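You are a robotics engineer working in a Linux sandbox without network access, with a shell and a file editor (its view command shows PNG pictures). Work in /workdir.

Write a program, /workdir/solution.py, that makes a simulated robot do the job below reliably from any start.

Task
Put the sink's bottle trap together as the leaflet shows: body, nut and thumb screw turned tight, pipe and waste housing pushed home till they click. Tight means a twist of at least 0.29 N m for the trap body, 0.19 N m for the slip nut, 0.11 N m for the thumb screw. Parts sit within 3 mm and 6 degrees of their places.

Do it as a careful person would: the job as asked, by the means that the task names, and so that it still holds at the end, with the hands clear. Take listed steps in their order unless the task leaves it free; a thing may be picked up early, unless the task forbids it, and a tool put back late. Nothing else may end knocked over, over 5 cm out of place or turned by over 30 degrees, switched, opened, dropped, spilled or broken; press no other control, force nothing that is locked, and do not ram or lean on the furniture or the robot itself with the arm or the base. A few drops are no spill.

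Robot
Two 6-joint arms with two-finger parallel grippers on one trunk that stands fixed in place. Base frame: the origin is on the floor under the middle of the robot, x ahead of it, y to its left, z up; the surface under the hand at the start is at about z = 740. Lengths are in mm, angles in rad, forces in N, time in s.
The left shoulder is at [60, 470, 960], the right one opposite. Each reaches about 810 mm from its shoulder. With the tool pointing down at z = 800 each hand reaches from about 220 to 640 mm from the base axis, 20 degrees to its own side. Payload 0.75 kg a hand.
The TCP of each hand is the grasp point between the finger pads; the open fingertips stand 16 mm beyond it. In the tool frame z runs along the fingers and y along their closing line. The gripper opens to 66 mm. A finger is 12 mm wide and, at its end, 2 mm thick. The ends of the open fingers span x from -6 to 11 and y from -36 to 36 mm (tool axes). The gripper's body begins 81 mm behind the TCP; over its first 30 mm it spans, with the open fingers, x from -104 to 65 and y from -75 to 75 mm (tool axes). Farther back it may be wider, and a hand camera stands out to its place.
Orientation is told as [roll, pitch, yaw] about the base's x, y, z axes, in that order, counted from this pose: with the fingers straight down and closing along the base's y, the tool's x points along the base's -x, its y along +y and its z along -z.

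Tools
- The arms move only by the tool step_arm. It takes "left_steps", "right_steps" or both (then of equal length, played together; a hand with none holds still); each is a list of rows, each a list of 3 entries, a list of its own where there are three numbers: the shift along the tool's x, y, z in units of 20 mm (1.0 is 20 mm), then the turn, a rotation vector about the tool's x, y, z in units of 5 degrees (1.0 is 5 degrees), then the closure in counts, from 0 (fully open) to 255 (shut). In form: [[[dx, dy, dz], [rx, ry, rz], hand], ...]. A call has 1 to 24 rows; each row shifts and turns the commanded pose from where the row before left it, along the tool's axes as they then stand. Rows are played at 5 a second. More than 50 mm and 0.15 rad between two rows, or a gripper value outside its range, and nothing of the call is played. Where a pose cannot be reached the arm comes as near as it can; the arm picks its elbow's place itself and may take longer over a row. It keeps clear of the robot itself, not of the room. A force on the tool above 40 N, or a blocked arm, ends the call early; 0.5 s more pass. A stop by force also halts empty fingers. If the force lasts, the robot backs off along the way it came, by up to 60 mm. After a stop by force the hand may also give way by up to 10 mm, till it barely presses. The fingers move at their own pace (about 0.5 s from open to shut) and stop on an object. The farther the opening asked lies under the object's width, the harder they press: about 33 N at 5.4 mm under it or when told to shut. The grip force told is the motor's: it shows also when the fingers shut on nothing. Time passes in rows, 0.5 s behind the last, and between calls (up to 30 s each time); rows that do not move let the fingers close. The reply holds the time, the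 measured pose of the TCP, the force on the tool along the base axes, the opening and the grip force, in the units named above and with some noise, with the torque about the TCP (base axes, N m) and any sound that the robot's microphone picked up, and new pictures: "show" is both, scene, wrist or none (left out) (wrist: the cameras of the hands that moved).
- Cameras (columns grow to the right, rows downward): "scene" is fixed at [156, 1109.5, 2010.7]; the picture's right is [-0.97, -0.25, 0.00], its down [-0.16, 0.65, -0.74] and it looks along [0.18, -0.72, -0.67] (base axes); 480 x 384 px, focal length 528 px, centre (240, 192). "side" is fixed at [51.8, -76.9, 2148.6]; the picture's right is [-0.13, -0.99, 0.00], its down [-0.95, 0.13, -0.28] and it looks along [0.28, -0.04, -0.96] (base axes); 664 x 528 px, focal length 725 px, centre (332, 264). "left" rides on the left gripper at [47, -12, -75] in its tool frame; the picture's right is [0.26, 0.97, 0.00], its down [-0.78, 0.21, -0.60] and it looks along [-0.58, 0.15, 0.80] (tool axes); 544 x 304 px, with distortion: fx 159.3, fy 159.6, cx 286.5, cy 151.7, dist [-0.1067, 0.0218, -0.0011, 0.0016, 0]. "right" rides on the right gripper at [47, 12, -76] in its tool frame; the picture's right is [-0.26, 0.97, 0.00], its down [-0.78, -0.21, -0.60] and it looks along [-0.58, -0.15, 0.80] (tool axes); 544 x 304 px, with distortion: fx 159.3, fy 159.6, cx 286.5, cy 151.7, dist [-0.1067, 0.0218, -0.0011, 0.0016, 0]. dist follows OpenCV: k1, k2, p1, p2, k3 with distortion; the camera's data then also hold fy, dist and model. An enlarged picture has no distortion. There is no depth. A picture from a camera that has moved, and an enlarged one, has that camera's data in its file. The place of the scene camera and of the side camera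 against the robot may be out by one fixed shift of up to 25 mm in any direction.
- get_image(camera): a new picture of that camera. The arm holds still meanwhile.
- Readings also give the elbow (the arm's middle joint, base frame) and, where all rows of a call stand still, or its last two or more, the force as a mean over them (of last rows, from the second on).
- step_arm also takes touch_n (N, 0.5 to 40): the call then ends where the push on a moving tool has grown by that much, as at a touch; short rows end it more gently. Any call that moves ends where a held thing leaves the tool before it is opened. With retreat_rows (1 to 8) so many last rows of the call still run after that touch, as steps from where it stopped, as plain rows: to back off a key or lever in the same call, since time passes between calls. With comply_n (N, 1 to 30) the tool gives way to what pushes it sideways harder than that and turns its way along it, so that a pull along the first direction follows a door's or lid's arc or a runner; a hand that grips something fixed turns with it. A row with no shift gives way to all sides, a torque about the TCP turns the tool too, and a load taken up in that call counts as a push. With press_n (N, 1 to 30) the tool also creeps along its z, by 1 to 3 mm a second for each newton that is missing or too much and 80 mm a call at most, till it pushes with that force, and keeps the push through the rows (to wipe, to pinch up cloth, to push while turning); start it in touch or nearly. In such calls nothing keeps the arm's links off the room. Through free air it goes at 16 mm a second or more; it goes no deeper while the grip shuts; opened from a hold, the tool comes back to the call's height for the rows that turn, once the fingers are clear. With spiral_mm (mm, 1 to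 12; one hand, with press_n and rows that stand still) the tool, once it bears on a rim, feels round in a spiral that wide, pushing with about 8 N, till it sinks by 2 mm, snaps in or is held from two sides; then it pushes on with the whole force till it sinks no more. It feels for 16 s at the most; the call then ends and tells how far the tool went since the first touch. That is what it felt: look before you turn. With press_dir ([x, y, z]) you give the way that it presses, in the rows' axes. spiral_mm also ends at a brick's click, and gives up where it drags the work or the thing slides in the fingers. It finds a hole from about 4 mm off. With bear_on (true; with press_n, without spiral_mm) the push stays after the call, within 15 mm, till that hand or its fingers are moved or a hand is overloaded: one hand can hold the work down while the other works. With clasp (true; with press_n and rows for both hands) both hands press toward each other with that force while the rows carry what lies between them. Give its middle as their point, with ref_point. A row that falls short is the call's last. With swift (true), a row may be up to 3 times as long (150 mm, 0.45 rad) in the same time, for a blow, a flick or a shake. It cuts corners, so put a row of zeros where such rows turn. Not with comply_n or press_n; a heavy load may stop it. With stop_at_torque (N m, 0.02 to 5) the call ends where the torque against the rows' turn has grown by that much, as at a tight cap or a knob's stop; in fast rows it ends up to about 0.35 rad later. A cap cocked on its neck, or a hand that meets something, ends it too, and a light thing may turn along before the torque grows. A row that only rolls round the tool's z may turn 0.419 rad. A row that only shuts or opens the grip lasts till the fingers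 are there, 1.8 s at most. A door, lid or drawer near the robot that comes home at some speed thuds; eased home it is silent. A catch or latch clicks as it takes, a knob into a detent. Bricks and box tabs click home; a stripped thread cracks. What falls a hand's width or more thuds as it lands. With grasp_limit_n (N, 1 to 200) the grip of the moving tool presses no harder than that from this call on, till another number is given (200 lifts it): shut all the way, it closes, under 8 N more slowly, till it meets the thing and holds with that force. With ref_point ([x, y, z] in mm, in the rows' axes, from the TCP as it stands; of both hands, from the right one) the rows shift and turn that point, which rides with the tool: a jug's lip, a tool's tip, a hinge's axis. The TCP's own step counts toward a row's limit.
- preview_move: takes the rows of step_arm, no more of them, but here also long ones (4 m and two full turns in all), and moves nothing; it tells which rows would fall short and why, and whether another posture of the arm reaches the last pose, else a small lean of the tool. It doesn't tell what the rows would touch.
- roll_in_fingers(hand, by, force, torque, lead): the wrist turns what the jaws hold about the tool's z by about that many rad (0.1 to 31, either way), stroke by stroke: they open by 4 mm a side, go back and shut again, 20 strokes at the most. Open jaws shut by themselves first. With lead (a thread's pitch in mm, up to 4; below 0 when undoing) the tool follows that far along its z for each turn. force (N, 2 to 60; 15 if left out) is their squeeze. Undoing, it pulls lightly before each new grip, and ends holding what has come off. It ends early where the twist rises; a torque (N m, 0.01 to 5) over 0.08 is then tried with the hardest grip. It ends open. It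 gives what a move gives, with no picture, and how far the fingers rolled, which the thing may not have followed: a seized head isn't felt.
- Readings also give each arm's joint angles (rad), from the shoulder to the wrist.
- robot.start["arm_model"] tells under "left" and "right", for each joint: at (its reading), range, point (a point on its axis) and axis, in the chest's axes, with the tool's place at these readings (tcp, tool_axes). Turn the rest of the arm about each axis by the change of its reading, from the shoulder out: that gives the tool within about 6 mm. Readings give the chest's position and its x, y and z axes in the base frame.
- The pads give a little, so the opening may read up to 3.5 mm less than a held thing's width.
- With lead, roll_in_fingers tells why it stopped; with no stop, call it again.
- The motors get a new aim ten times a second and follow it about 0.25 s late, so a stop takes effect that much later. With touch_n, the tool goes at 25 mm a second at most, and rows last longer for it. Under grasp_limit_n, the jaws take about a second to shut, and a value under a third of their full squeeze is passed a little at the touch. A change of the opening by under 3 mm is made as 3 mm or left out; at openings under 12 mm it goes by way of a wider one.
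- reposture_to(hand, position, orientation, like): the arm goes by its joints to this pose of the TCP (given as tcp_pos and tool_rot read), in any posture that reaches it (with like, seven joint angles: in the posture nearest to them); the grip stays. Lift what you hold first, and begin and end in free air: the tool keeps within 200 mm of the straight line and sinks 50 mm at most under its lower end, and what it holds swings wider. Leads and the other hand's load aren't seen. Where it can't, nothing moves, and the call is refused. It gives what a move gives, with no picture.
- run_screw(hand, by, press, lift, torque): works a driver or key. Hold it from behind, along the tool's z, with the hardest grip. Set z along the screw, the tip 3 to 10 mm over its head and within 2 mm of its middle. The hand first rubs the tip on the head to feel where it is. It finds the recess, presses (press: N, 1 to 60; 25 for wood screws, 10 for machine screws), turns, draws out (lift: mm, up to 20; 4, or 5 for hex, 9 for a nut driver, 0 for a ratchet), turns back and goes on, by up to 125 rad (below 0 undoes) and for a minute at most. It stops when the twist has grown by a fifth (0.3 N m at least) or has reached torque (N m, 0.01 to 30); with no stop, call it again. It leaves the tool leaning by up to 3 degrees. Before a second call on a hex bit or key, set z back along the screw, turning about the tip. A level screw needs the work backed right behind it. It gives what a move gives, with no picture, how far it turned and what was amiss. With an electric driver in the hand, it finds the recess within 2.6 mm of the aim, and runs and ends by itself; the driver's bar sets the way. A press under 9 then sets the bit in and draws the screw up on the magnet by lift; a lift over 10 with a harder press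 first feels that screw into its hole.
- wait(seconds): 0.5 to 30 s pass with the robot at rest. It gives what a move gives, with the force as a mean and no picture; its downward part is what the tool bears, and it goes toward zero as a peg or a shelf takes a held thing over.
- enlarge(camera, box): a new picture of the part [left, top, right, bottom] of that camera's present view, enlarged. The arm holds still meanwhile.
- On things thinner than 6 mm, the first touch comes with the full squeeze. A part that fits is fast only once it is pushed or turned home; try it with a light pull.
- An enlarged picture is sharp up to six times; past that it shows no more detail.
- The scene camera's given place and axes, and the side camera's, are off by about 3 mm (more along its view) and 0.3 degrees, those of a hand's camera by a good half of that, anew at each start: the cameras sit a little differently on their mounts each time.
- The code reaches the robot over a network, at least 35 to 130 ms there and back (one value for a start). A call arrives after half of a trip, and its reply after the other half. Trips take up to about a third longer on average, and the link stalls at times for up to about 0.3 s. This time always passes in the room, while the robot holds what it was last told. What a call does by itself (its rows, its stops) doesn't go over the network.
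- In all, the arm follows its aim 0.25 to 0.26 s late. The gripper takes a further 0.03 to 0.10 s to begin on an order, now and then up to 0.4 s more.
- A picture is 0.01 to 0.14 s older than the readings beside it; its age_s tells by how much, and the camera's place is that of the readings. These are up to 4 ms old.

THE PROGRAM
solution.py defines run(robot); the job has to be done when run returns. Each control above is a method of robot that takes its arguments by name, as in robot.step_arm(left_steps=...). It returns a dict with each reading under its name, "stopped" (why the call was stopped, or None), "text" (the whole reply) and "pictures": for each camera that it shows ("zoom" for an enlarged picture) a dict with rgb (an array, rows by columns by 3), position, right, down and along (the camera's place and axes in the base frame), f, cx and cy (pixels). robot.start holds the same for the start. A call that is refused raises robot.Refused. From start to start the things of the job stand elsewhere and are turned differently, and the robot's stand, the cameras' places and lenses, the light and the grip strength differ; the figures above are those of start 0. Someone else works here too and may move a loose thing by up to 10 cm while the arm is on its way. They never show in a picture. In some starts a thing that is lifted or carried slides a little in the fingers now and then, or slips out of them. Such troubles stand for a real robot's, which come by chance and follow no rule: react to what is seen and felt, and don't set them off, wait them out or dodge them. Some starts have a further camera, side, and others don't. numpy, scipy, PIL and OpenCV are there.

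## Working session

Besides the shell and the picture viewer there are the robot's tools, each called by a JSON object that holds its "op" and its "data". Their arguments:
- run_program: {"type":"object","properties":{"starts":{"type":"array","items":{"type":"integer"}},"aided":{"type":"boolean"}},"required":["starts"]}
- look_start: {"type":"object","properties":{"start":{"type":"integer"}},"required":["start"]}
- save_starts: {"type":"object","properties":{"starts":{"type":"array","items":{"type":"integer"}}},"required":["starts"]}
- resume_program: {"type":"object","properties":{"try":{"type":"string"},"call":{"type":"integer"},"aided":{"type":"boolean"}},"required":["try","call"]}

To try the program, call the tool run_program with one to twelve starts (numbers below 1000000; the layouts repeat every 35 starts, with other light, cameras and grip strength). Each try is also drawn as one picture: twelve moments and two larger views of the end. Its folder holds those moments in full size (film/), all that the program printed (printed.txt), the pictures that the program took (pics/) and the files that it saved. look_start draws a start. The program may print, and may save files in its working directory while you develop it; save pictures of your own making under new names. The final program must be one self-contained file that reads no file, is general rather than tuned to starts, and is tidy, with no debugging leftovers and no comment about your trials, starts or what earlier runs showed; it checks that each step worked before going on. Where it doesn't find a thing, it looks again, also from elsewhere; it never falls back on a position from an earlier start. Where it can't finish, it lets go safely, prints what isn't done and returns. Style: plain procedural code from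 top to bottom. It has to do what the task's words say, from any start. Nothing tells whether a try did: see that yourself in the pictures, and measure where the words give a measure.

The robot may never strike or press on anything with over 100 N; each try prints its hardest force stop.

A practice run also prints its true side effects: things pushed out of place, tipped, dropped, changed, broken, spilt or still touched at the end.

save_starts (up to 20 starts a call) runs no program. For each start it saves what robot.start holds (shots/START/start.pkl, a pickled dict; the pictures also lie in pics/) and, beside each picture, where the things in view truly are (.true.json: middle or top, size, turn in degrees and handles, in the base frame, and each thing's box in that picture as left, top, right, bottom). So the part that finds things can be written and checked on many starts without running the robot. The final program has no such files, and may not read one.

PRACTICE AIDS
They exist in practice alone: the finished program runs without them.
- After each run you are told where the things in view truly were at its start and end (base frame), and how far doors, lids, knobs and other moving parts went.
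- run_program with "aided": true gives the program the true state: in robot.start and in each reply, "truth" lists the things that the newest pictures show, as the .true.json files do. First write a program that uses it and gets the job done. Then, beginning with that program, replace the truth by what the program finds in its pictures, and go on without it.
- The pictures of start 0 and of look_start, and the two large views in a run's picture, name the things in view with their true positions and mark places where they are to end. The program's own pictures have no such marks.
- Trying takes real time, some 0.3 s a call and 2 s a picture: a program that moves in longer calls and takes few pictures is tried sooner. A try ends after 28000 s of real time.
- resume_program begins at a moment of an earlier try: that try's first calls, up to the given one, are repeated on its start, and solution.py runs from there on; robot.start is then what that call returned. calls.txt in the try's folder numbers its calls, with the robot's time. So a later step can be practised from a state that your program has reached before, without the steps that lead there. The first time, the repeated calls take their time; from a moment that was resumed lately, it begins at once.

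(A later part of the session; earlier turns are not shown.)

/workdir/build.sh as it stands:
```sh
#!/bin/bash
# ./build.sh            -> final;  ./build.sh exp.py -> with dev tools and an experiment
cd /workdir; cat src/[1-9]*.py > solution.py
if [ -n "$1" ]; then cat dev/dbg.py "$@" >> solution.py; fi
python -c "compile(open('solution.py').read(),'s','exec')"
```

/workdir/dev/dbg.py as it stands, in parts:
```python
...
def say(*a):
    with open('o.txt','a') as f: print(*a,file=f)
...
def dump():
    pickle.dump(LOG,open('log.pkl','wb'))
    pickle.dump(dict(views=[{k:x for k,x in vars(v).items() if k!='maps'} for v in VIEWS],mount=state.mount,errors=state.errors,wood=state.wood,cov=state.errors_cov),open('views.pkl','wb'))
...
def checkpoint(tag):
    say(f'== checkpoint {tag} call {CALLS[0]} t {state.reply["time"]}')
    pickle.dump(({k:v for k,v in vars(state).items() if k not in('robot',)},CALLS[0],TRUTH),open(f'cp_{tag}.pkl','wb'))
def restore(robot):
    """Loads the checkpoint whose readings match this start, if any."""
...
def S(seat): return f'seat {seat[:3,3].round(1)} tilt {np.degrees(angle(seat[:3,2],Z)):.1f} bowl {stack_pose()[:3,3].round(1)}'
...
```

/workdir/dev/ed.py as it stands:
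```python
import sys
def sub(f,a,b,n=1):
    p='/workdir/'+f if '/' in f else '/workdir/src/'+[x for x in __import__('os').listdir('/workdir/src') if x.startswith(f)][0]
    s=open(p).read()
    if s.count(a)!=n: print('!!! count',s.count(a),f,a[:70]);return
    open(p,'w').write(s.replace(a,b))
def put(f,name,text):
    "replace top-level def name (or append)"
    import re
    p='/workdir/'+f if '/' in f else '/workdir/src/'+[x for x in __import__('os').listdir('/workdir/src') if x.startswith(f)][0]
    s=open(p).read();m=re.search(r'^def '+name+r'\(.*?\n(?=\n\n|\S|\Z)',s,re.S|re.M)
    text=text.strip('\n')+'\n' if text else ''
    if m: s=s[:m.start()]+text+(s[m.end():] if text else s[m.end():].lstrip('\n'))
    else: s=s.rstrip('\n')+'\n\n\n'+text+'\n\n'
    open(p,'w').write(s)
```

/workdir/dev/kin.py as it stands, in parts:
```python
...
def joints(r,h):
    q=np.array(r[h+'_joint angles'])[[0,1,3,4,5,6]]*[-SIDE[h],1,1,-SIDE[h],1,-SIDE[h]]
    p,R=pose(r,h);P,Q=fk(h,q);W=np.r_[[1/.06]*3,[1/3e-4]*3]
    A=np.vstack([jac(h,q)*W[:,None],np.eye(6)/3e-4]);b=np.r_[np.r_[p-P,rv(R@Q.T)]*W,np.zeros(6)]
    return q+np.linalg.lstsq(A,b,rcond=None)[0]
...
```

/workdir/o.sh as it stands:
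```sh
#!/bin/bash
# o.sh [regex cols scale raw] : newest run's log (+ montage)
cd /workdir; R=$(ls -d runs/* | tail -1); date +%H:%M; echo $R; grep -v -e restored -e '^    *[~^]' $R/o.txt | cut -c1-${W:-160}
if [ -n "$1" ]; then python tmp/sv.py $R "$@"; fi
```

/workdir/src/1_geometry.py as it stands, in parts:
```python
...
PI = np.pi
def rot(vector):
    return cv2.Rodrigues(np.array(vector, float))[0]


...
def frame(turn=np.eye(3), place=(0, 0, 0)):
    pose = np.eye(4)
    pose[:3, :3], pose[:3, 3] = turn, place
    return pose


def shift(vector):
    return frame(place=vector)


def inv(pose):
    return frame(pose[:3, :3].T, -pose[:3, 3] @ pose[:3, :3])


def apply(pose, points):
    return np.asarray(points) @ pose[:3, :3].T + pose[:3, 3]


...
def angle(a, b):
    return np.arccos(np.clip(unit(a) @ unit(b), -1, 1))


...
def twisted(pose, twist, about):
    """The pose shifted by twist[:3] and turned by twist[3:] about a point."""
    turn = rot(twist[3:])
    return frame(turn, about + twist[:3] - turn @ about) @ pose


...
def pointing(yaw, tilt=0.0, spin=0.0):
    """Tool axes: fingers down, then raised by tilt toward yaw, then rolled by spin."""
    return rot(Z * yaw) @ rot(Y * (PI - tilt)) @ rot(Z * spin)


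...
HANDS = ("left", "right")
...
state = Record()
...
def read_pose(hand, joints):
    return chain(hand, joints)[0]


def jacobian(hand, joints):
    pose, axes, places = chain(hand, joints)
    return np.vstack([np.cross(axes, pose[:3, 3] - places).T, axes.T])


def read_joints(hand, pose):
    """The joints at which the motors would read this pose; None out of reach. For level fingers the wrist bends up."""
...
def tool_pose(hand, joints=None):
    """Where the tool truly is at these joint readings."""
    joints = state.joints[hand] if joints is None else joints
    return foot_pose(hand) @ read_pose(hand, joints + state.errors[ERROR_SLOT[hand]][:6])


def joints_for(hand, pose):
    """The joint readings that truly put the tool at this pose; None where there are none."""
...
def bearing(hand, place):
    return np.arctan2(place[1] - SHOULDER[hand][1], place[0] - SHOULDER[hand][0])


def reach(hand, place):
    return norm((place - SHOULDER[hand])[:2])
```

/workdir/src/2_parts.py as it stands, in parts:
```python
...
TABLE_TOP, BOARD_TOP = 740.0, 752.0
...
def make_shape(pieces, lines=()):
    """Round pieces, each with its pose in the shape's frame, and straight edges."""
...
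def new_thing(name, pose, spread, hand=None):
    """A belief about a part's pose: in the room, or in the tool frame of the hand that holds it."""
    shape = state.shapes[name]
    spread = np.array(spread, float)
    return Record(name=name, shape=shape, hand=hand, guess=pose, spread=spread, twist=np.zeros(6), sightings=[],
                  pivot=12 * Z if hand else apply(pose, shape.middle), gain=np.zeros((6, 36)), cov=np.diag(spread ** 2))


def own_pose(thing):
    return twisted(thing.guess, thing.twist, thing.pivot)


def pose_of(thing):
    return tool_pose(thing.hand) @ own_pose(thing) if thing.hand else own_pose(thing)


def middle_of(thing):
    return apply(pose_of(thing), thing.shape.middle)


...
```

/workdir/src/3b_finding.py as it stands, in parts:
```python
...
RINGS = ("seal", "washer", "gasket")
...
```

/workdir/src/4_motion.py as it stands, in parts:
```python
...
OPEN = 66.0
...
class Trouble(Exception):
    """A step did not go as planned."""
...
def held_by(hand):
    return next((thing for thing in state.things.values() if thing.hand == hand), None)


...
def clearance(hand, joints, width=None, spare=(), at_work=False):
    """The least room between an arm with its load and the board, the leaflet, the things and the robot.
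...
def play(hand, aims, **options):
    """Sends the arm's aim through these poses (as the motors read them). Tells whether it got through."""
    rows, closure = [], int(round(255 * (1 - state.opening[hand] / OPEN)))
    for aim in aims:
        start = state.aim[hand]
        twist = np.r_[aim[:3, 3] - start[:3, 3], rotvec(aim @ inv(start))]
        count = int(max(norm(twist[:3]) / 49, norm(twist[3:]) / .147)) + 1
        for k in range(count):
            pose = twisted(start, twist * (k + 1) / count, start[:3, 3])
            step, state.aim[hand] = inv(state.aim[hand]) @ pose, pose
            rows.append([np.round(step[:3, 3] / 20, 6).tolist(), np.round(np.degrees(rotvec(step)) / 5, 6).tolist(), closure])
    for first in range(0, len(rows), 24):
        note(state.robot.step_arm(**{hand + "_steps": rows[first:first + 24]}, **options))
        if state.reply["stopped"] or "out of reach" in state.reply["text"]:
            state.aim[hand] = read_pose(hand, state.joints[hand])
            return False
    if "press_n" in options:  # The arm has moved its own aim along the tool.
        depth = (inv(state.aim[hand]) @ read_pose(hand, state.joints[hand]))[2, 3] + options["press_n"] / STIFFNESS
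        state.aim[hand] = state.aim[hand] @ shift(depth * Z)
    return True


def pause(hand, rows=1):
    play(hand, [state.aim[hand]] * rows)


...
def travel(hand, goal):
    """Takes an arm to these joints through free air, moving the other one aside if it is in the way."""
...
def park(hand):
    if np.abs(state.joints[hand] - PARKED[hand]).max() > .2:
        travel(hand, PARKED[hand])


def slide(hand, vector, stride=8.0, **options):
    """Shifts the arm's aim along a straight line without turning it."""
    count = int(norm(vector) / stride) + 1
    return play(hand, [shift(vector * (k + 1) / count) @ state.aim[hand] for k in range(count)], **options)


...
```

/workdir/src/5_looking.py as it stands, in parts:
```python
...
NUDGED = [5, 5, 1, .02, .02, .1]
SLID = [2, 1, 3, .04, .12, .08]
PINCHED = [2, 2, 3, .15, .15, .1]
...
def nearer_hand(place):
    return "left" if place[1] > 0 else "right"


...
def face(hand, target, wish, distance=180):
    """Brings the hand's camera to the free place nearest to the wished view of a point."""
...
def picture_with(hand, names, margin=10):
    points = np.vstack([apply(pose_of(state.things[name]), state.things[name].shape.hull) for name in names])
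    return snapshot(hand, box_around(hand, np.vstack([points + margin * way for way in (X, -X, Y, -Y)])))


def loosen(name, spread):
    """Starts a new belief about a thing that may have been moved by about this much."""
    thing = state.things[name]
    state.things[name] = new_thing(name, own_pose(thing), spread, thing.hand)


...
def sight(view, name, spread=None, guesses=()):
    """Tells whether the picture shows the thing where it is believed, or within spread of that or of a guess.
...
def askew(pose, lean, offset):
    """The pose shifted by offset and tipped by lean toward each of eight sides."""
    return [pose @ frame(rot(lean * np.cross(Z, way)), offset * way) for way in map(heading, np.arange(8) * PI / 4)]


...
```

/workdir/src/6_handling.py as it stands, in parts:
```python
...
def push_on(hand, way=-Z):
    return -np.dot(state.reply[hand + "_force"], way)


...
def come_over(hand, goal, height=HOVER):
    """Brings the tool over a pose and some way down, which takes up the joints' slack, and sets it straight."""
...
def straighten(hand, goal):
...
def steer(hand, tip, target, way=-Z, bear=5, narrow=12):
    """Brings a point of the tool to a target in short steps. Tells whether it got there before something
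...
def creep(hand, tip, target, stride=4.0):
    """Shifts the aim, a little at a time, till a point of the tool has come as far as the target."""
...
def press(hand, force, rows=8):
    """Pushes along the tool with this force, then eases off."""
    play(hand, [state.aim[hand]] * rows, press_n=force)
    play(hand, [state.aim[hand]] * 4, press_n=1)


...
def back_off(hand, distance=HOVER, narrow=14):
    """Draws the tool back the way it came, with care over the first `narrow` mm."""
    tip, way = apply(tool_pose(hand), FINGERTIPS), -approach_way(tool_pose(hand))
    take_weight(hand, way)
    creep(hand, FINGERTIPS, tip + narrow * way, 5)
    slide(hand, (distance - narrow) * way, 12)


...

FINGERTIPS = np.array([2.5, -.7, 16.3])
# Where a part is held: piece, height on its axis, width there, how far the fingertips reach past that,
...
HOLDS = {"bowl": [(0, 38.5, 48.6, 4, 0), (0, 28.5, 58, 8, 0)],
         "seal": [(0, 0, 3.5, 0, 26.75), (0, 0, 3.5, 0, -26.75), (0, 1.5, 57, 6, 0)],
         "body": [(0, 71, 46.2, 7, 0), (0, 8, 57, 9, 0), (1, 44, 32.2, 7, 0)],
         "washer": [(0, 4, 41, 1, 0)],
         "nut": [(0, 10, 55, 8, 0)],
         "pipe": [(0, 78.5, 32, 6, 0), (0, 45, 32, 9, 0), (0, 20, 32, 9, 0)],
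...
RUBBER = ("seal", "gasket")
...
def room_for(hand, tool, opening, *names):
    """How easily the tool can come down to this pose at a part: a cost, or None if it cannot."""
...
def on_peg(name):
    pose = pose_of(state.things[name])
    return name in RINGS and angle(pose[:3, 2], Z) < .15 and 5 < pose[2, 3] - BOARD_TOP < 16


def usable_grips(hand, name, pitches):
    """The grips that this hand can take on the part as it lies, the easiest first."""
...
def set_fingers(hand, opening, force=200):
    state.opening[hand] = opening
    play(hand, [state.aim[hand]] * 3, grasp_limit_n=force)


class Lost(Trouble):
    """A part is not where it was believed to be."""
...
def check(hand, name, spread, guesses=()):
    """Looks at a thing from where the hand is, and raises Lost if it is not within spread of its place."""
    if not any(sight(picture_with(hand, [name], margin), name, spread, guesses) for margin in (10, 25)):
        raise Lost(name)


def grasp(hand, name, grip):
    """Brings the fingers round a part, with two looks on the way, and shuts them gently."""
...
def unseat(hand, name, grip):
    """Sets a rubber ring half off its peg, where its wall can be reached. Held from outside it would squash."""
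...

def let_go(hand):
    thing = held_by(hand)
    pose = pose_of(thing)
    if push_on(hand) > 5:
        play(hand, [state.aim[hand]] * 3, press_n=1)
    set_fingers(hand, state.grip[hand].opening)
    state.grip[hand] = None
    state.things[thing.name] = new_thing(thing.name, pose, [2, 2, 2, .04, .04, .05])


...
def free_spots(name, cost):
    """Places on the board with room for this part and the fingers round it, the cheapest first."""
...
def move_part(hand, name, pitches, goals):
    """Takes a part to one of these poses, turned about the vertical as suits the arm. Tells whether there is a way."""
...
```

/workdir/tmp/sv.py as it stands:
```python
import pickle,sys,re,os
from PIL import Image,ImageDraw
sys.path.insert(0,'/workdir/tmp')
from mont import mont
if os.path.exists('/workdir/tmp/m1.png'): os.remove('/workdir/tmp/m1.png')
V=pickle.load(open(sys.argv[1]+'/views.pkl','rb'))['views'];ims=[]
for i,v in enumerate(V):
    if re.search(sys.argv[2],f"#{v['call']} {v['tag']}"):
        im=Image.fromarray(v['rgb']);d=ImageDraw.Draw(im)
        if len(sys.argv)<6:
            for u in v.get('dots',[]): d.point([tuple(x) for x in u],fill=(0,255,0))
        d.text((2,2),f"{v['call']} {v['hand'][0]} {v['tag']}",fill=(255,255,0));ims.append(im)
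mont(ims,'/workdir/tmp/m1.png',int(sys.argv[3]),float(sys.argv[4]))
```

View /workdir/tmp/m1.png

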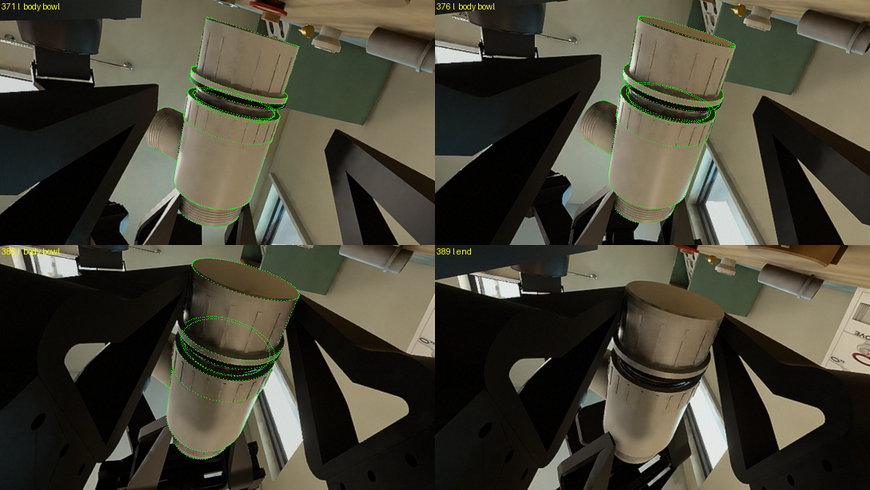

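```bash
cd /workdir; cat > dev/e6.py <<'E'
WORKER,HELPER='right','left'
def roll(hand, turn, lead=0.0, pace=.14, **options):
    turns = np.linspace(0, turn, int(abs(turn) / pace) + 2)[1:]
    return play(hand, [state.aim[hand] @ frame(rot(Z * part), Z * lead * part / (2 * PI)) for part in turns], **options)
def attach(name,hand,spread):
    pose=pose_of(state.things[name]);state.things[name]=new_thing(name,inv(tool_pose(hand))@pose if hand else pose,spread,hand)
def rel():
    v=picture_with(HELPER,['bowl','body']);sight(v,'bowl',SLID);sight(v,'body',[2,2,3,.05,.05,.3])
    s=inv(pose_of(state.things['bowl']))@pose_of(state.things['body']);say('REL',s[:3,3],np.degrees(angle(s[:3,2],Z)),'tool',(inv(tool_pose(WORKER))@pose_of(state.things['body']))[:3,3])
def run(robot):
    try:
        restore(robot);hand='right';name='body';attach('bowl',HELPER,SLID)
        for k in range(5):
            attach(name,HELPER,SLID)
            set_fingers(hand,58);roll(hand,-2.85-state.joints[hand][5])
            set_fingers(hand,39,3);set_fingers(hand,34);attach(name,hand,SLID);M=[]
            while state.joints[hand][5]<2.6 and (not M or abs(M[-1][0])<.5):
                roll(hand,.55 if k<2 else .27 if not M or abs(M[-1][0])<.2 else .08,3);M.append((state.reply[hand+'_moment'][2],state.reply[HELPER+'_moment'][2],state.reply[hand+'_force'][2],state.joints[hand][5]))
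            say(np.array(M).T);rel();pause(hand);checkpoint(f's{k}')
            if abs(M[-1][0])>=.5: break
    except Exception: say(traceback.format_exc());print('EXC')
    finally: dump()
E
./build.sh dev/e6.py
```

```text
(no output)
```

{"op": "resume_program", "data": {"try": "053_start0", "call": 387}}

```text
start 0: the program ran to its end; ended at 608 s after 54 calls; force stops 0; side effects: tp bowl is still touched; tp body is still touched; picture: runs/054_start0/film.png
truly, at the start (base frame, mm): trap bowl middle [441.0, -137.0, 773.0], turned -108.0 degrees; bowl seal middle [396.0, -16.0, 763.0], turned -90.0 degrees; pipe washer middle [396.0, 74.0, 765.0], turned -90.0 degrees; waste gasket middle [397.0, -276.0, 764.0], turned -90.0 degrees; waste strainer middle [350.0, -445.0, 758.0], turned -138.0 degrees; trap body middle [540.0, -26.0, 777.0], turned 26.0 degrees; slip nut middle [563.0, 165.0, 761.0], turned 123.0 degrees; inlet pipe middle [547.0, -156.0, 770.0], turned 149.0 degrees; waste housing middle [552.0, -381.0, 771.0], turned 104.0 degrees; thumb screw middle [532.0, -473.0, 764.0], turned -20.0 degrees; trap board middle [456.0, -146.0, 754.0], turned -90.0 degrees
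truly, at the end (base frame, mm): trap bowl middle [324.0, -4.0, 823.0], turned -159.0 degrees; bowl seal middle [325.0, -4.0, 833.0], turned -73.0 degrees; pipe washer middle [386.0, 67.0, 765.0], turned -89.0 degrees; waste gasket middle [392.0, -283.0, 764.0], turned -89.0 degrees; waste strainer middle [348.0, -452.0, 758.0], turned -137.0 degrees; trap body middle [320.0, 7.0, 874.0], turned 109.0 degrees; slip nut middle [552.0, 161.0, 761.0], turned 124.0 degrees; inlet pipe middle [541.0, -161.0, 770.0], turned 150.0 degrees; waste housing middle [549.0, -385.0, 771.0], turned 105.0 degrees; thumb screw middle [531.0, -475.0, 764.0], turned -19.0 degrees; trap board middle [450.0, -152.0, 754.0], turned -89.0 degrees
```

```bash
cd /workdir; W=220 ./o.sh . 3 0.6 | tail -60
```

```text
11:00
runs/054_start0
[[ 0.15  0.17  0.11  0.11  0.12  0.11  0.12  0.11  0.13  0.09]
 [-0.03  0.03 -0.09 -0.07 -0.05 -0.04  0.04 -0.03 -0.01 -0.02]
 [-1.3  -0.2  -0.3   0.7   1.   -0.4   0.    0.4   0.3   0.2 ]
 [-2.31 -1.76 -1.21 -0.66 -0.11  0.44  0.99  1.55  2.09  2.64]]
#403 l sight ok s0.79 h0.63 x0 s0.79 h0.63 x0 bowl at [320.2  -5.4 804.5] tilt 2.2 in hand [12.5 -0.6  7.7] axis [-56.8  -0.7  -7.6]
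#403 l sight ok s0.78 h0.62 x0 s0.78 h0.62 x0 body at [319.4  -5.9 840.9] tilt 1.5 in hand [-1.5 -0.5 81.5] axis [  0.9  -0.3 -57.3]
REL [-0.13 -1.01 36.46] 1.3523754132982302 tool [-1.53 -0.46 81.51]
== checkpoint s0 call 404 t 551.2
[[ 0.11  0.14  0.15  0.14  0.1   0.14  0.15  0.14  0.15  0.12]
 [-0.04  0.01  0.07 -0.05 -0.06  0.    0.   -0.01 -0.05 -0.04]
 [ 0.1  -0.4   0.4   0.3   0.4  -0.4  -0.8  -0.4   1.9   0.  ]
 [-2.31 -1.76 -1.21 -0.66 -0.11  0.44  0.99  1.54  2.09  2.64]]
#420 l sight ok s0.76 h0.63 x0 s0.76 h0.63 x0 bowl at [321.   -4.8 804. ] tilt 2.5 in hand [12.5 -0.6  7.6] axis [-56.8  -0.6  -7.4]
#420 l sight ok new s0.72 h0.62 x1 s0.78 h0.55 x1 body at [320.2  -5.6 838.1] tilt 1.9 in hand [-1.2 -0.6 83.3] axis [  0.4  -0.2 -57.3]
REL [-0.06 -0.77 34.06] 0.9975883968121225 tool [-1.18 -0.64 83.34]
== checkpoint s1 call 421 t 580.2
[[ 0.09  0.12  0.12  0.11  0.19  0.17  0.16  0.17  0.18  0.09  0.16  0.1   0.61]
 [-0.06 -0.04 -0.02 -0.02 -0.01 -0.04  0.   -0.12 -0.09 -0.11  0.01 -0.01 -0.38]
 [-0.6   1.2  -0.1   2.4   0.5   1.2   1.5   3.3   0.    0.2  -0.8   0.6   0.1 ]
 [-2.58 -2.31 -2.04 -1.77 -1.5  -1.23 -0.96 -0.69 -0.43 -0.15  0.11  0.39  0.64]]
#440 l sight ok s0.82 h0.63 x1 s0.82 h0.63 x0 bowl at [321.9  -3.4 802.5] tilt 2.3 in hand [12.5 -0.6  7.6] axis [-56.8  -0.5  -7.7]
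#440 l sight ok s0.77 h0.62 x2 s0.77 h0.62 x1 body at [321.5  -2.7 834.3] tilt 1.2 in hand [-1.3  1.6 85.3] axis [ -1.6   0.  -57.3]
REL [-0.68 -1.96 31.74] 1.132541220808883 tool [-1.33  1.58 85.32]
== checkpoint s2 call 441 t 608.3
```

View /workdir/tmp/m1.png

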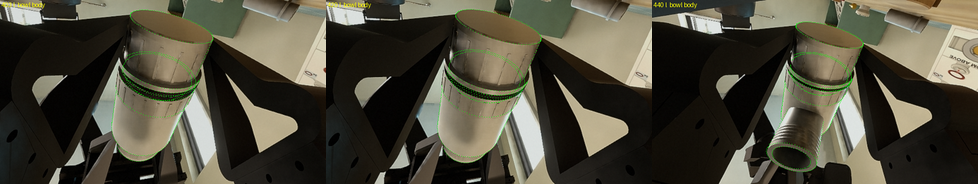

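```bash
cd /workdir; python - <<'E'
s=open('dev/e6.py').read();s=s[:s.index('def run')]
s+='''def run(robot):
    try:
        restore(robot);hand='right';name='body'
        for d,n in ((-.06,9),(.04,24)):
            M=[]
            for k in range(n):
                roll(hand,d);M.append((state.reply[hand+'_moment'][2],state.reply[HELPER+'_moment'][2],state.joints[hand][5],1e3*(read_joints(hand,state.aim[hand])-state.joints[hand])[5]))
            say(np.array(M).T[:3]);say(np.array(M).T[3].round());rel()
        r=state.robot.step_arm(right_steps=[[[0,0,.01],[0,0,-4.5],123]]);say('ok')
    except Exception: say(traceback.format_exc());print('EXC')
    finally: dump()
'''
open('dev/e7.py','w').write(s)
E
./build.sh dev/e7.py
```

```text
(no output)
```

{"op": "resume_program", "data": {"try": "054_start0", "call": 441}}

```text
start 0: the program ran to its end; ended at 639 s after 36 calls; force stops 0; side effects: tp bowl is still touched; tp body is still touched; picture: runs/055_start0/film.png
truly, at the start (base frame, mm): trap bowl middle [441.0, -137.0, 773.0], turned -108.0 degrees; bowl seal middle [396.0, -16.0, 763.0], turned -90.0 degrees; pipe washer middle [396.0, 74.0, 765.0], turned -90.0 degrees; waste gasket middle [397.0, -276.0, 764.0], turned -90.0 degrees; waste strainer middle [350.0, -445.0, 758.0], turned -138.0 degrees; trap body middle [540.0, -26.0, 777.0], turned 26.0 degrees; slip nut middle [563.0, 165.0, 761.0], turned 123.0 degrees; inlet pipe middle [547.0, -156.0, 770.0], turned 149.0 degrees; waste housing middle [552.0, -381.0, 771.0], turned 104.0 degrees; thumb screw middle [532.0, -473.0, 764.0], turned -20.0 degrees; trap board middle [456.0, -146.0, 754.0], turned -90.0 degrees
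truly, at the end (base frame, mm): trap bowl middle [327.0, 1.0, 821.0], turned -163.0 degrees; bowl seal middle [329.0, 2.0, 831.0], turned -77.0 degrees; pipe washer middle [386.0, 67.0, 765.0], turned -89.0 degrees; waste gasket middle [392.0, -283.0, 764.0], turned -89.0 degrees; waste strainer middle [348.0, -452.0, 758.0], turned -137.0 degrees; trap body middle [326.0, 14.0, 871.0], turned 103.0 degrees; slip nut middle [552.0, 161.0, 761.0], turned 124.0 degrees; inlet pipe middle [541.0, -161.0, 770.0], turned 150.0 degrees; waste housing middle [549.0, -385.0, 771.0], turned 105.0 degrees; thumb screw middle [531.0, -475.0, 764.0], turned -19.0 degrees; trap board middle [450.0, -152.0, 754.0], turned -89.0 degrees
```

```bash
cd /workdir; W=220 ./o.sh | tail -60
```

```text
11:07
runs/055_start0
[[-0.45 -0.63 -0.49 -0.12 -0.14 -0.13 -0.12 -0.11 -0.14]
 [ 0.33  0.44  0.36  0.15  0.13  0.07  0.06  0.07  0.11]
 [ 0.62  0.57  0.51  0.44  0.37  0.31  0.26  0.19  0.13]]
[-19. -22. -22. -11.  -8. -10. -11.  -8.  -9.]
#451 l sight ok s0.82 h0.62 x4 s0.82 h0.62 x0 bowl at [323.3  -2.7 802. ] tilt 1.9 in hand [12.5 -0.6  7.6] axis [-56.7  -0.4  -8.1]
#451 l sight ok new s0.65 h0.48 x50 s0.76 h0.50 x3 body at [322.9  -1.2 833.7] tilt 0.3 in hand [-3.8  0.8 85.8] axis [ -2.3   0.7 -57.3]
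REL [-1.03 -2.45 31.6 ] 2.294052616199833 tool [-3.82  0.83 85.84]
[[ 0.14  0.09  0.11  0.12  0.18  0.14  0.12  0.13  0.13  0.18  0.18  0.29  0.41  0.47  0.1   0.39  0.12  0.07  0.6   0.8   0.89  0.98  0.96  0.27]
 [-0.04 -0.04  0.03 -0.08 -0.04 -0.02  0.04 -0.06 -0.1  -0.04 -0.01 -0.15 -0.2  -0.33 -0.05 -0.23 -0.11  0.02 -0.39 -0.66 -0.66 -0.78 -0.81 -0.2 ]
 [ 0.16  0.2   0.24  0.28  0.32  0.36  0.4   0.44  0.48  0.52  0.56  0.59  0.63  0.67  0.71  0.76  0.8   0.84  0.86  0.9   0.93  0.97  1.01  1.07]]
[ 9.  5.  5.  6.  8.  8.  6.  8.  6.  9.  8. 12. 16. 19.  9.  8.  9.  6. 20. 28. 34. 34. 34. 14.]
#476 l sight ok s0.78 h0.67 x28 s0.80 h0.67 x1 bowl at [321.9  -2.8 800.2] tilt 2.1 in hand [12.5 -0.6  7.5] axis [-56.7  -0.3  -8.4]
#476 l sight ok new s0.50 h0.56 x29 s0.63 h0.70 x17 body at [322.8  -1.3 835.7] tilt 1.0 in hand [-14.2  -2.9  82.1] axis [  0.1   1.5 -57.3]
REL [-2.29 -1.84 35.51] 1.8657251109641437 tool [-14.19  -2.95  82.11]
   !! 477 step_arm stopped in row 1 (right hand): the held thing left the tool; the commanded pose is now the measured one ['stopped in row 1 (right hand): the held thing left the tool; the commanded pose is now the meas
ok
```

```bash
cd /workdir
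cd dev; python - <<'E'
from ed import *
sub('6_','FINGERTIPS = np.array([2.5, -.7, 16.3])','FINGERTIPS = np.array([1, -.7, 16.3])')
sub('4_','''        count = int(max(norm(twist[:3]) / 49, norm(twist[3:]) / .147)) + 1
''','''        only_rolls = norm(twist[3:] @ start[:3, :2]) < 1e-9
        count = int(max(norm(twist[:3]) / 49, norm(twist[3:]) / (.41 if only_rolls else .147))) + 1
''')
put('6_','wind','''
def roll(hand, end, pace, lead=0.0, **options):
    """Rolls the wrist to this angle, by `pace` a row, advancing by `lead` a turn."""
    turn = end - read_joints(hand, state.aim[hand])[5]
    turns = np.linspace(0, turn, int(abs(turn) / pace) + 2)[1:]
    return play(hand, [state.aim[hand] @ frame(rot(Z * part), Z * lead * part / (2 * PI)) for part in turns], **options)


def wind(hand, turns):
    """Turns the joints' aims by these small angles."""
    joints = state.joints[hand]
    play(hand, [twisted(state.aim[hand], jacobian(hand, joints) @ turns, read_pose(hand, joints)[:3, 3])])
''')
put('6_','pick','''
def attach(name, hand, spread):
    """From now on the thing is believed to move with this hand, or with none."""
    pose = pose_of(state.things[name])
    state.things[name] = new_thing(name, inv(tool_pose(hand)) @ pose if hand else pose, spread, hand)


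def pick(hand, name, grip):
    grasp(hand, name, grip)
    set_fingers(hand, max(grip.width - 12, 0))
    spread = PINCHED if grip.wall else SLID
    attach(name, hand, spread)
    state.on_pegs.discard(name)
    back_off(hand)
    check(hand, name, spread)
''')
put('6_','let_go','''
def let_go(hand):
    while held_by(hand):
        attach(held_by(hand).name, None, [2, 2, 2, .04, .04, .05])
    if push_on(hand) > 5:
        play(hand, [state.aim[hand]] * 3, press_n=1)
    set_fingers(hand, state.grip[hand].opening)
    state.grip[hand] = None
''')
E
cat > /workdir/src/7_steps.py <<'E'
# ---------------------------------------------------------------- putting the trap together

WORKER, HELPER = "right", "left"
AXIAL = [0.0]
SLANTED = np.radians([0, 15, -15, 30, -30, 45, -45, 55, -55, 65, -65])
ANY_WAY = np.radians(range(-165, 181, 15))
WRIST_END = 2.85
SIDE_PAD = FINGERTIPS - 9 * Z


def stack_pose():
    """The upright pose of the bowl with all that is on it so far."""
    pose = pose_of(state.things["bowl"])
    return frame(rot(np.cross(pose[:3, 2], Z)) @ pose[:3, :3], pose[:3, 3])


def bring_over(name, wrist=0.0):
    """Holds the part over the stack, on its axis, with the wrist's roll near this value."""
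    top = state.shapes["bowl"].height
    held = own_pose(state.things[name])
    options = []
    for yaw in np.arange(24) * PI / 12:
        place = stack_pose() @ frame(rot(Z * yaw), Z * (top - 8))
        cost = room_for(WORKER, place @ inv(held), state.grip[WORKER].opening, "bowl")
        if cost is not None:
            options.append((cost + abs(joints_for(WORKER, place @ inv(held))[5] - wrist), place))
    if not options:
        raise Trouble(f"the {name} cannot be brought over the trap")
    place = min(options, key=lambda option: option[0])[1]
    come_over(WORKER, place @ inv(held))
    view = picture_with(WORKER, [name, "bowl"])
    place = shift(-stack_pose()[:3, 3]) @ place
    for thing, spread in ((name, SLID), ("bowl", NUDGED)):
        sight(view, thing, spread)
    straighten(WORKER, shift(stack_pose()[:3, 3]) @ place @ inv(own_pose(state.things[name])))


def lower(name, height, bear=4):
    """Steers the held part's foot down the stack's axis toward this height. Gives the height it got to."""
    foot = own_pose(state.things[name])[:3, 3]
    stack = pose_of(state.things["bowl"])
    steer(WORKER, foot, apply(stack, Z * height), bear=bear)
    return apply(inv(stack) @ tool_pose(WORKER), foot)[2]


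def seat_of(name, height):
    """Looks at a part left on the stack, from above and from the side: its pose in the bowl's frame."""
    for side in (False, True):
        if side:
            face(WORKER, middle_of(state.things[name]), (1.0, 1.05, 0), 190)
        view = picture_with(WORKER, [name, "bowl"])
        sight(view, "bowl", NUDGED)
        seat = stack_pose() @ shift(Z * height)
        guesses = [seat] + askew(seat @ shift(4 * Z), .18, 1) if name in RINGS and not side else []
        if not sight(view, name, [3, 3, 3, .06, .06, .2], guesses):
            raise Lost(name)
    return inv(stack_pose()) @ pose_of(state.things[name])


def press_down(name, opening):
    """Presses a part home with both fingertips: on its high side, unless that is still up at the rim."""
    lean, seat = pose_of(state.things[name])[:3, 2], inv(stack_pose()) @ pose_of(state.things[name])
    yaw = np.arctan2(lean[1], lean[0]) + (0 if angle(lean, Z) > .15 else PI / 2)
    top = Z * (seat[2, 3] + state.shapes[name].height + 1)
    tools = [frame(pointing(turn), apply(stack_pose(), top)) @ shift(-FINGERTIPS) for turn in (yaw, yaw + PI)]
    state.opening[WORKER] = opening
    come_over(WORKER, min(tools, key=lambda tool: room_for(WORKER, tool, opening, name, "bowl") or np.inf))
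    check(WORKER, "bowl", NUDGED)
    steer(WORKER, FINGERTIPS, apply(stack_pose(), top))
    press(WORKER, 25, 5)
    set_fingers(WORKER, OPEN)
    back_off(WORKER)


def add_to_stack(name, seat):
    upright = frame(rot(Z * np.arctan2(seat[1, 0], seat[0, 0])), Z * seat[2, 3])
    pieces = [(profile, upright @ pose) for profile, pose in state.things.pop(name).shape.pieces]
    state.shapes["bowl"] = make_shape(state.shapes["bowl"].pieces + pieces)
    loosen("bowl", [1, 1, .5, .005, .005, .05])


def side_grip(point, *spare):
    """The helper's easiest pose with level fingers round a point on the stack's axis, if there is one."""
    options = []
    for yaw in bearing(HELPER, point) + np.radians(range(-60, 31, 10)):
        tool = frame(pointing(yaw, 1.4), point) @ shift(-SIDE_PAD)
        path = [joints_for(HELPER, tool @ shift(-back * Z)) for back in (0, 40, 80)]
        if all(joints is not None and joints[2] > .6 for joints in path):
            room = min(clearance(HELPER, joints, OPEN, ["bowl", "arm", *spare], True) for joints in path)
            if room > 6:
                options.append((.3 * abs(path[0][3]) + 3 / room, tool))
    return min(options, key=lambda option: option[0])[1] if options else None


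def steady(name, height):
    """The helper takes hold of the stack at this height, so that it cannot turn."""
    tool = side_grip(apply(pose_of(state.things["bowl"]), Z * height), name)
    if tool is None:
        raise Trouble("the other hand cannot get at the trap")
    way, state.opening[HELPER] = tool[:3, 2], OPEN
    travel(HELPER, joints_for(HELPER, shift(25 * Z - 100 * way) @ tool))
    slide(HELPER, 25 * way - 20 * Z)
    for short in (50, 0):
        check(HELPER, "bowl", SLID)
        creep(HELPER, SIDE_PAD, apply(pose_of(state.things["bowl"]), Z * height) - short * way, 8)
    set_fingers(HELPER, 20, 3)
    set_fingers(HELPER, 20)
    state.grip[HELPER] = Record(opening=OPEN)
    attach("bowl", None, [2, 2, 2, .04, .04, .05])


def stand_back():
    set_fingers(HELPER, OPEN)
    state.grip[HELPER] = None
    way = tool_pose(HELPER)[:3, 2]
    slide(HELPER, -70 * way)
    slide(HELPER, 25 * Z - 30 * way)


def regrip(name, wrist):
    """Opens the worker's fingers round a part on its thread, rolls the wrist to this angle and grips again."""
    grip = state.grip[WORKER]
    let_go(WORKER)
    roll(WORKER, wrist, .4)
    state.drag = abs(twist_on(WORKER))
    check(WORKER, name, [3, 3, 3, .05, .05, .2])
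    steer(WORKER, grip.pad, apply(pose_of(state.things[name]) @ grip.pose, grip.pad))
    set_fingers(WORKER, grip.width - 7, 3)
    set_fingers(WORKER, grip.width - 12)
    state.grip[WORKER] = grip
    attach(name, WORKER, SLID)


def twist_on(hand):
    return state.reply[hand + "_moment"][2]


def stroke(lead, torque):
    """Turns the held part as far as the wrist goes. Tells whether it came tight."""
    if roll(WORKER, WRIST_END - .2, .07, lead, stop_at_torque=.1):
        return False
    for end in state.joints[WORKER][5] + .03 * np.arange(1, 10):
        roll(WORKER, min(end, 3), .07)
        if twist_on(WORKER) > torque + state.drag + .08:
            return True
    return False


def screw_on(name, mouth, lead, torque, hold):
    bring_over(name, -2.6)
    lower(name, mouth - 5)
    roll(WORKER, WRIST_END, .14, press_n=8)
    play(WORKER, [state.aim[WORKER]] * 4, press_n=1)
    home = stack_pose()
    lift = next((lift for lift in range(0, 121, 12) if side_grip(apply(home, Z * (hold + lift - 4)), name) is not None), 0)
    if lift:
        attach("bowl", WORKER, SLID)
        back_off(WORKER, lift)
    steady(name, hold)
    for _ in range(12):
        regrip(name, -WRIST_END)
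        if stroke(lead, torque):
            break
    else:
        raise Trouble(f"the {name} does not come tight")
    finish(name, home, lift)


def finish(name, home, lift):
    if lift:
        regrip(name, 0)
        attach("bowl", WORKER, SLID)
    stand_back()
    if lift:
        steer(WORKER, own_pose(state.things["bowl"])[:3, 3], home[:3, 3] - 3 * Z, bear=3)
    let_go(WORKER)
    back_off(WORKER)
    park(HELPER)


E
cat > /workdir/dev/e8.py <<'E'
def run(robot):
    try:
        restore(robot);name='body';state.grip[HELPER]=Record(opening=OPEN);attach('bowl',None,SLID);state.holds=dict(HOLDS)
        g=state.grip[WORKER];g.pose=g.pose@shift([1.5,0,0]);g.pad=g.pad-[1.5,0,0]
        home=stack_pose();home[2,3]=BOARD_TOP
        finish(name,home,46)
        seat=seat_of(name,32);say(S(seat));add_to_stack(name,seat);pause(WORKER);checkpoint('body')
        name='washer';pick('left',name,usable_grips('left',name,AXIAL)[0]);pause('left',10);check('left',name,SLID);pause('left');checkpoint('w')
    except Exception: say(traceback.format_exc());print('EXC')
    finally: dump()
E
cd /workdir; ./build.sh dev/e8.py
```

```text
(no output)
```

{"op": "resume_program", "data": {"try": "054_start0", "call": 441}}

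```text
start 0: the program ran to its end; ended at 687 s after 68 calls; force stops 0; side effects: tp washer is still touched; picture: runs/056_start0/film.png
truly, at the start (base frame, mm): trap bowl middle [441.0, -137.0, 773.0], turned -108.0 degrees; bowl seal middle [396.0, -16.0, 763.0], turned -90.0 degrees; pipe washer middle [396.0, 74.0, 765.0], turned -90.0 degrees; waste gasket middle [397.0, -276.0, 764.0], turned -90.0 degrees; waste strainer middle [350.0, -445.0, 758.0], turned -138.0 degrees; trap body middle [540.0, -26.0, 777.0], turned 26.0 degrees; slip nut middle [563.0, 165.0, 761.0], turned 123.0 degrees; inlet pipe middle [547.0, -156.0, 770.0], turned 149.0 degrees; waste housing middle [552.0, -381.0, 771.0], turned 104.0 degrees; thumb screw middle [532.0, -473.0, 764.0], turned -20.0 degrees; trap board middle [456.0, -146.0, 754.0], turned -90.0 degrees
truly, at the end (base frame, mm): trap bowl middle [321.0, -4.0, 773.0], turned -160.0 degrees; bowl seal middle [322.0, -4.0, 783.0], turned -74.0 degrees; pipe washer middle [384.0, 71.0, 828.0], turned -90.0 degrees; waste gasket middle [392.0, -283.0, 764.0], turned -89.0 degrees; waste strainer middle [348.0, -452.0, 758.0], turned -137.0 degrees; trap body middle [318.0, 7.0, 824.0], turned 108.0 degrees; slip nut middle [552.0, 161.0, 761.0], turned 124.0 degrees; inlet pipe middle [541.0, -161.0, 770.0], turned 150.0 degrees; waste housing middle [549.0, -385.0, 771.0], turned 105.0 degrees; thumb screw middle [532.0, -475.0, 764.0], turned -19.0 degrees; trap board middle [450.0, -152.0, 754.0], turned -89.0 degrees; trap leaflet middle [819.0, 33.0, 873.0], turned -102.0 degrees
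```

```bash
cd /workdir; W=180 ./o.sh . 3 0.7 | tail -60
```

```text
11:23
runs/056_start0
#444 r sight ok s0.79 h0.88 x3 s0.79 h0.88 x2 body at [318.9  -6.7 835.3] tilt 1.1
#447 r steer 3 steps ok rad 1.6 tan 1.0 z -1.3 F [3.6, 7.1, 1.9] reach 530
#462 r steer 10 steps HIT rad 3.1 tan -0.3 z 5.9 F [1.7, 5.7, 7.2] reach 535
#473 r sight ok s0.70 h0.39 x5 s0.00 h0.00 x0 bowl at [319.1  -4.  754.7] tilt 3.8
#473 r sight ok s0.79 h0.93 x1 s0.79 h0.93 x1 body at [318.4  -5.2 786.6] tilt 0.5
#475 r sight ok s0.75 h0.46 x3 s0.76 h0.46 x3 bowl at [318.4  -4.6 753.4] tilt 1.7
#475 r sight ok s0.76 h1.00 x3 s0.76 h1.00 x0 body at [318.6  -5.2 785.8] tilt 0.4
seat [ 0.2  0.5 32.3] tilt 0.4 bowl [318.4  -4.6 753.5]
== checkpoint body call 476 t 651.8
#476 PICK washer left w 41 wall 0 tilt 0 slant -0.00 cost 0.19
#481 l sight ok new s0.21 h0.99 x2 s0.86 h0.94 x5 washer at [384.6  66.4 762.3] tilt 0.5
#488 l steer 7 steps ok rad 0.1 tan -0.5 z -0.7 F [-1.1, 2.1, 2.8] reach 518
#489 l sight ok s0.85 h1.00 x1 s0.85 h1.00 x0 washer at [384.5  66.5 762.6] tilt 0.4
#496 l steer 7 steps ok rad 0.3 tan -0.6 z 0.3 F [0.8, -0.6, 3.0] reach 518
#505 back_off rad [ 0.  -0.3 -0.4  2.3  3.6 -0.7 -3.4] tan 0.7
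#506 l sight ok s0.79 h0.85 x1 s0.79 h0.85 x1 washer at [382.6  70.8 823.9] tilt 0.7 in hand [-0.6 -0.8 17.2] axis [  0.4  -0.3 -57.3]
   width 40.0 30.5
#508 l sight ok s0.80 h0.85 x0 s0.80 h0.85 x0 washer at [383.1  70.2 825.1] tilt 0.8 in hand [-0.6 -0.8 17.3] axis [  0.4  -0.3 -57.3]
== checkpoint w call 509 t 687.0
```

View /workdir/tmp/m1.png

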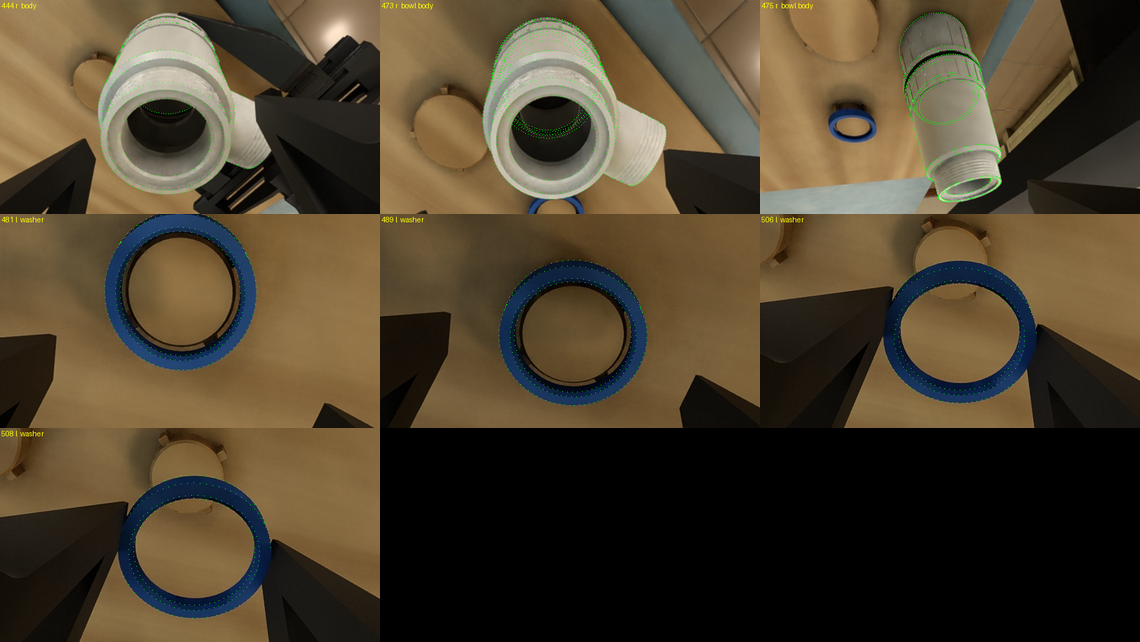

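```bash
cd /workdir; cd dev; python - <<'E'
from ed import *
put('7_','bring_over','''
def stand_on_board(spread):
    """Starts a new belief that the stack stands level on the board, about where it was last believed."""
    pose = stack_pose()
    state.things["bowl"] = new_thing("bowl", shift((BOARD_TOP - pose[2, 3]) * Z) @ pose, [spread, spread, .7, .008, .008, .1])


def spot_cost(hand, name, spot):
    """How ill a spot suits this hand to leave a part there for the worker."""
    near_stack = max(0, 125 - norm((spot - stack_pose()[:3, 3])[:2]))
    return (2 * max(0, reach(WORKER, spot) - 490) + 2 * max(0, 300 - reach(WORKER, spot)) + 2 * near_stack
            + 1.5 * max(0, reach(hand, spot) - 560) + .1 * norm(spot - middle_of(state.things[name])))


def fetch(name):
    """Gets a part to where the worker can take it along its axis, and takes it."""
    for _ in range(6):
        place = middle_of(state.things[name])
        hands = sorted(HANDS, key=lambda hand: reach(hand, place) - 90 * (hand == WORKER))
        grips = usable_grips(WORKER, name, AXIAL) if reach(WORKER, place) < 565 else []
        if name in RUBBER and on_peg(name):
            hand = nearer_hand(place)
            unseat(hand, name, usable_grips(hand, name, SLANTED)[0])
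        elif grips:
            return pick(WORKER, name, grips[0])
        elif not any(move_part(hand, name, SLANTED, list(map(shift, free_spots(name, lambda spot: spot_cost(hand, name, spot)))))
                     for hand in hands):
            break
    raise Trouble(f"the {name} cannot be taken")


def bring_over(name, wrist=0.0):
    """Holds the part over the stack, on its axis, with the wrist's roll near this value."""
    top = state.shapes["bowl"].height
    held = own_pose(state.things[name])
    options = []
    for yaw in np.arange(24) * PI / 12:
        place = stack_pose() @ frame(rot(Z * yaw), Z * (top - 8))
        cost = room_for(WORKER, place @ inv(held), state.grip[WORKER].opening, "bowl")
        if cost is not None:
            options.append((cost + abs(joints_for(WORKER, place @ inv(held))[5] - wrist), place))
    if not options:
        raise Trouble(f"the {name} cannot be brought over the trap")
    place = min(options, key=lambda option: option[0])[1]
    come_over(WORKER, place @ inv(held))
    view = picture_with(WORKER, [name, "bowl"])
    place = shift(-stack_pose()[:3, 3]) @ place
    for thing, spread in ((name, SLID), ("bowl", NUDGED)):
        sight(view, thing, spread)
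    straighten(WORKER, shift(stack_pose()[:3, 3]) @ place @ inv(own_pose(state.things[name])))
''')
sub('7_','''    let_go(WORKER)
    back_off(WORKER)
    park''','''    let_go(WORKER)
    stand_on_board(3)
    back_off(WORKER)
    park''')
sub('7_','    loosen("bowl", [1, 1, .5, .005, .005, .05])','    stand_on_board(1)')
E
cat > /workdir/dev/e8.py <<'E'
def run(robot):
    try:
        restore(robot);stand_on_board(1)
        name='washer';fetch(name);bring_over(name);pause(WORKER);checkpoint('w')
        say('height',lower(name,106));v=picture_with(WORKER,[name]);sight(v,name);sight(v,'bowl');let_go(WORKER);back_off(WORKER)
        seat=seat_of(name,106.7);say(S(seat));pause(WORKER);checkpoint('w2')
    except Exception: say(traceback.format_exc());print('EXC')
    finally: dump()
E
cd /workdir; ./build.sh dev/e8.py
```

```text
(no output)
```

{"op": "resume_program", "data": {"try": "056_start0", "call": 476}}

```text
start 0: the program ran to its end; ended at 751 s after 85 calls; force stops 0; side effects: tp washer is still touched; picture: runs/057_start0/film.png
truly, at the start (base frame, mm): trap bowl middle [441.0, -137.0, 773.0], turned -108.0 degrees; bowl seal middle [396.0, -16.0, 763.0], turned -90.0 degrees; pipe washer middle [396.0, 74.0, 765.0], turned -90.0 degrees; waste gasket middle [397.0, -276.0, 764.0], turned -90.0 degrees; waste strainer middle [350.0, -445.0, 758.0], turned -138.0 degrees; trap body middle [540.0, -26.0, 777.0], turned 26.0 degrees; slip nut middle [563.0, 165.0, 761.0], turned 123.0 degrees; inlet pipe middle [547.0, -156.0, 770.0], turned 149.0 degrees; waste housing middle [552.0, -381.0, 771.0], turned 104.0 degrees; thumb screw middle [532.0, -473.0, 764.0], turned -20.0 degrees; trap board middle [456.0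, -146.0, 754.0], turned -90.0 degrees
truly, at the end (base frame, mm): trap bowl middle [321.0, -4.0, 773.0], turned -160.0 degrees; bowl seal middle [322.0, -4.0, 783.0], turned -74.0 degrees; pipe washer middle [385.0, -89.0, 819.0], turned 6.0 degrees; waste gasket middle [392.0, -283.0, 764.0], turned -89.0 degrees; waste strainer middle [348.0, -452.0, 758.0], turned -137.0 degrees; trap body middle [318.0, 7.0, 824.0], turned 108.0 degrees; slip nut middle [552.0, 161.0, 761.0], turned 124.0 degrees; inlet pipe middle [541.0, -161.0, 770.0], turned 150.0 degrees; waste housing middle [549.0, -385.0, 771.0], turned 105.0 degrees; thumb screw middle [532.0, -474.0, 764.0], turned -19.0 degrees; trap board middle [450.0, -152.0, 754.0], turned -89.0 degrees; trap leaflet middle [819.0, 33.0, 873.0], turned -102.0 degrees
EXC
```

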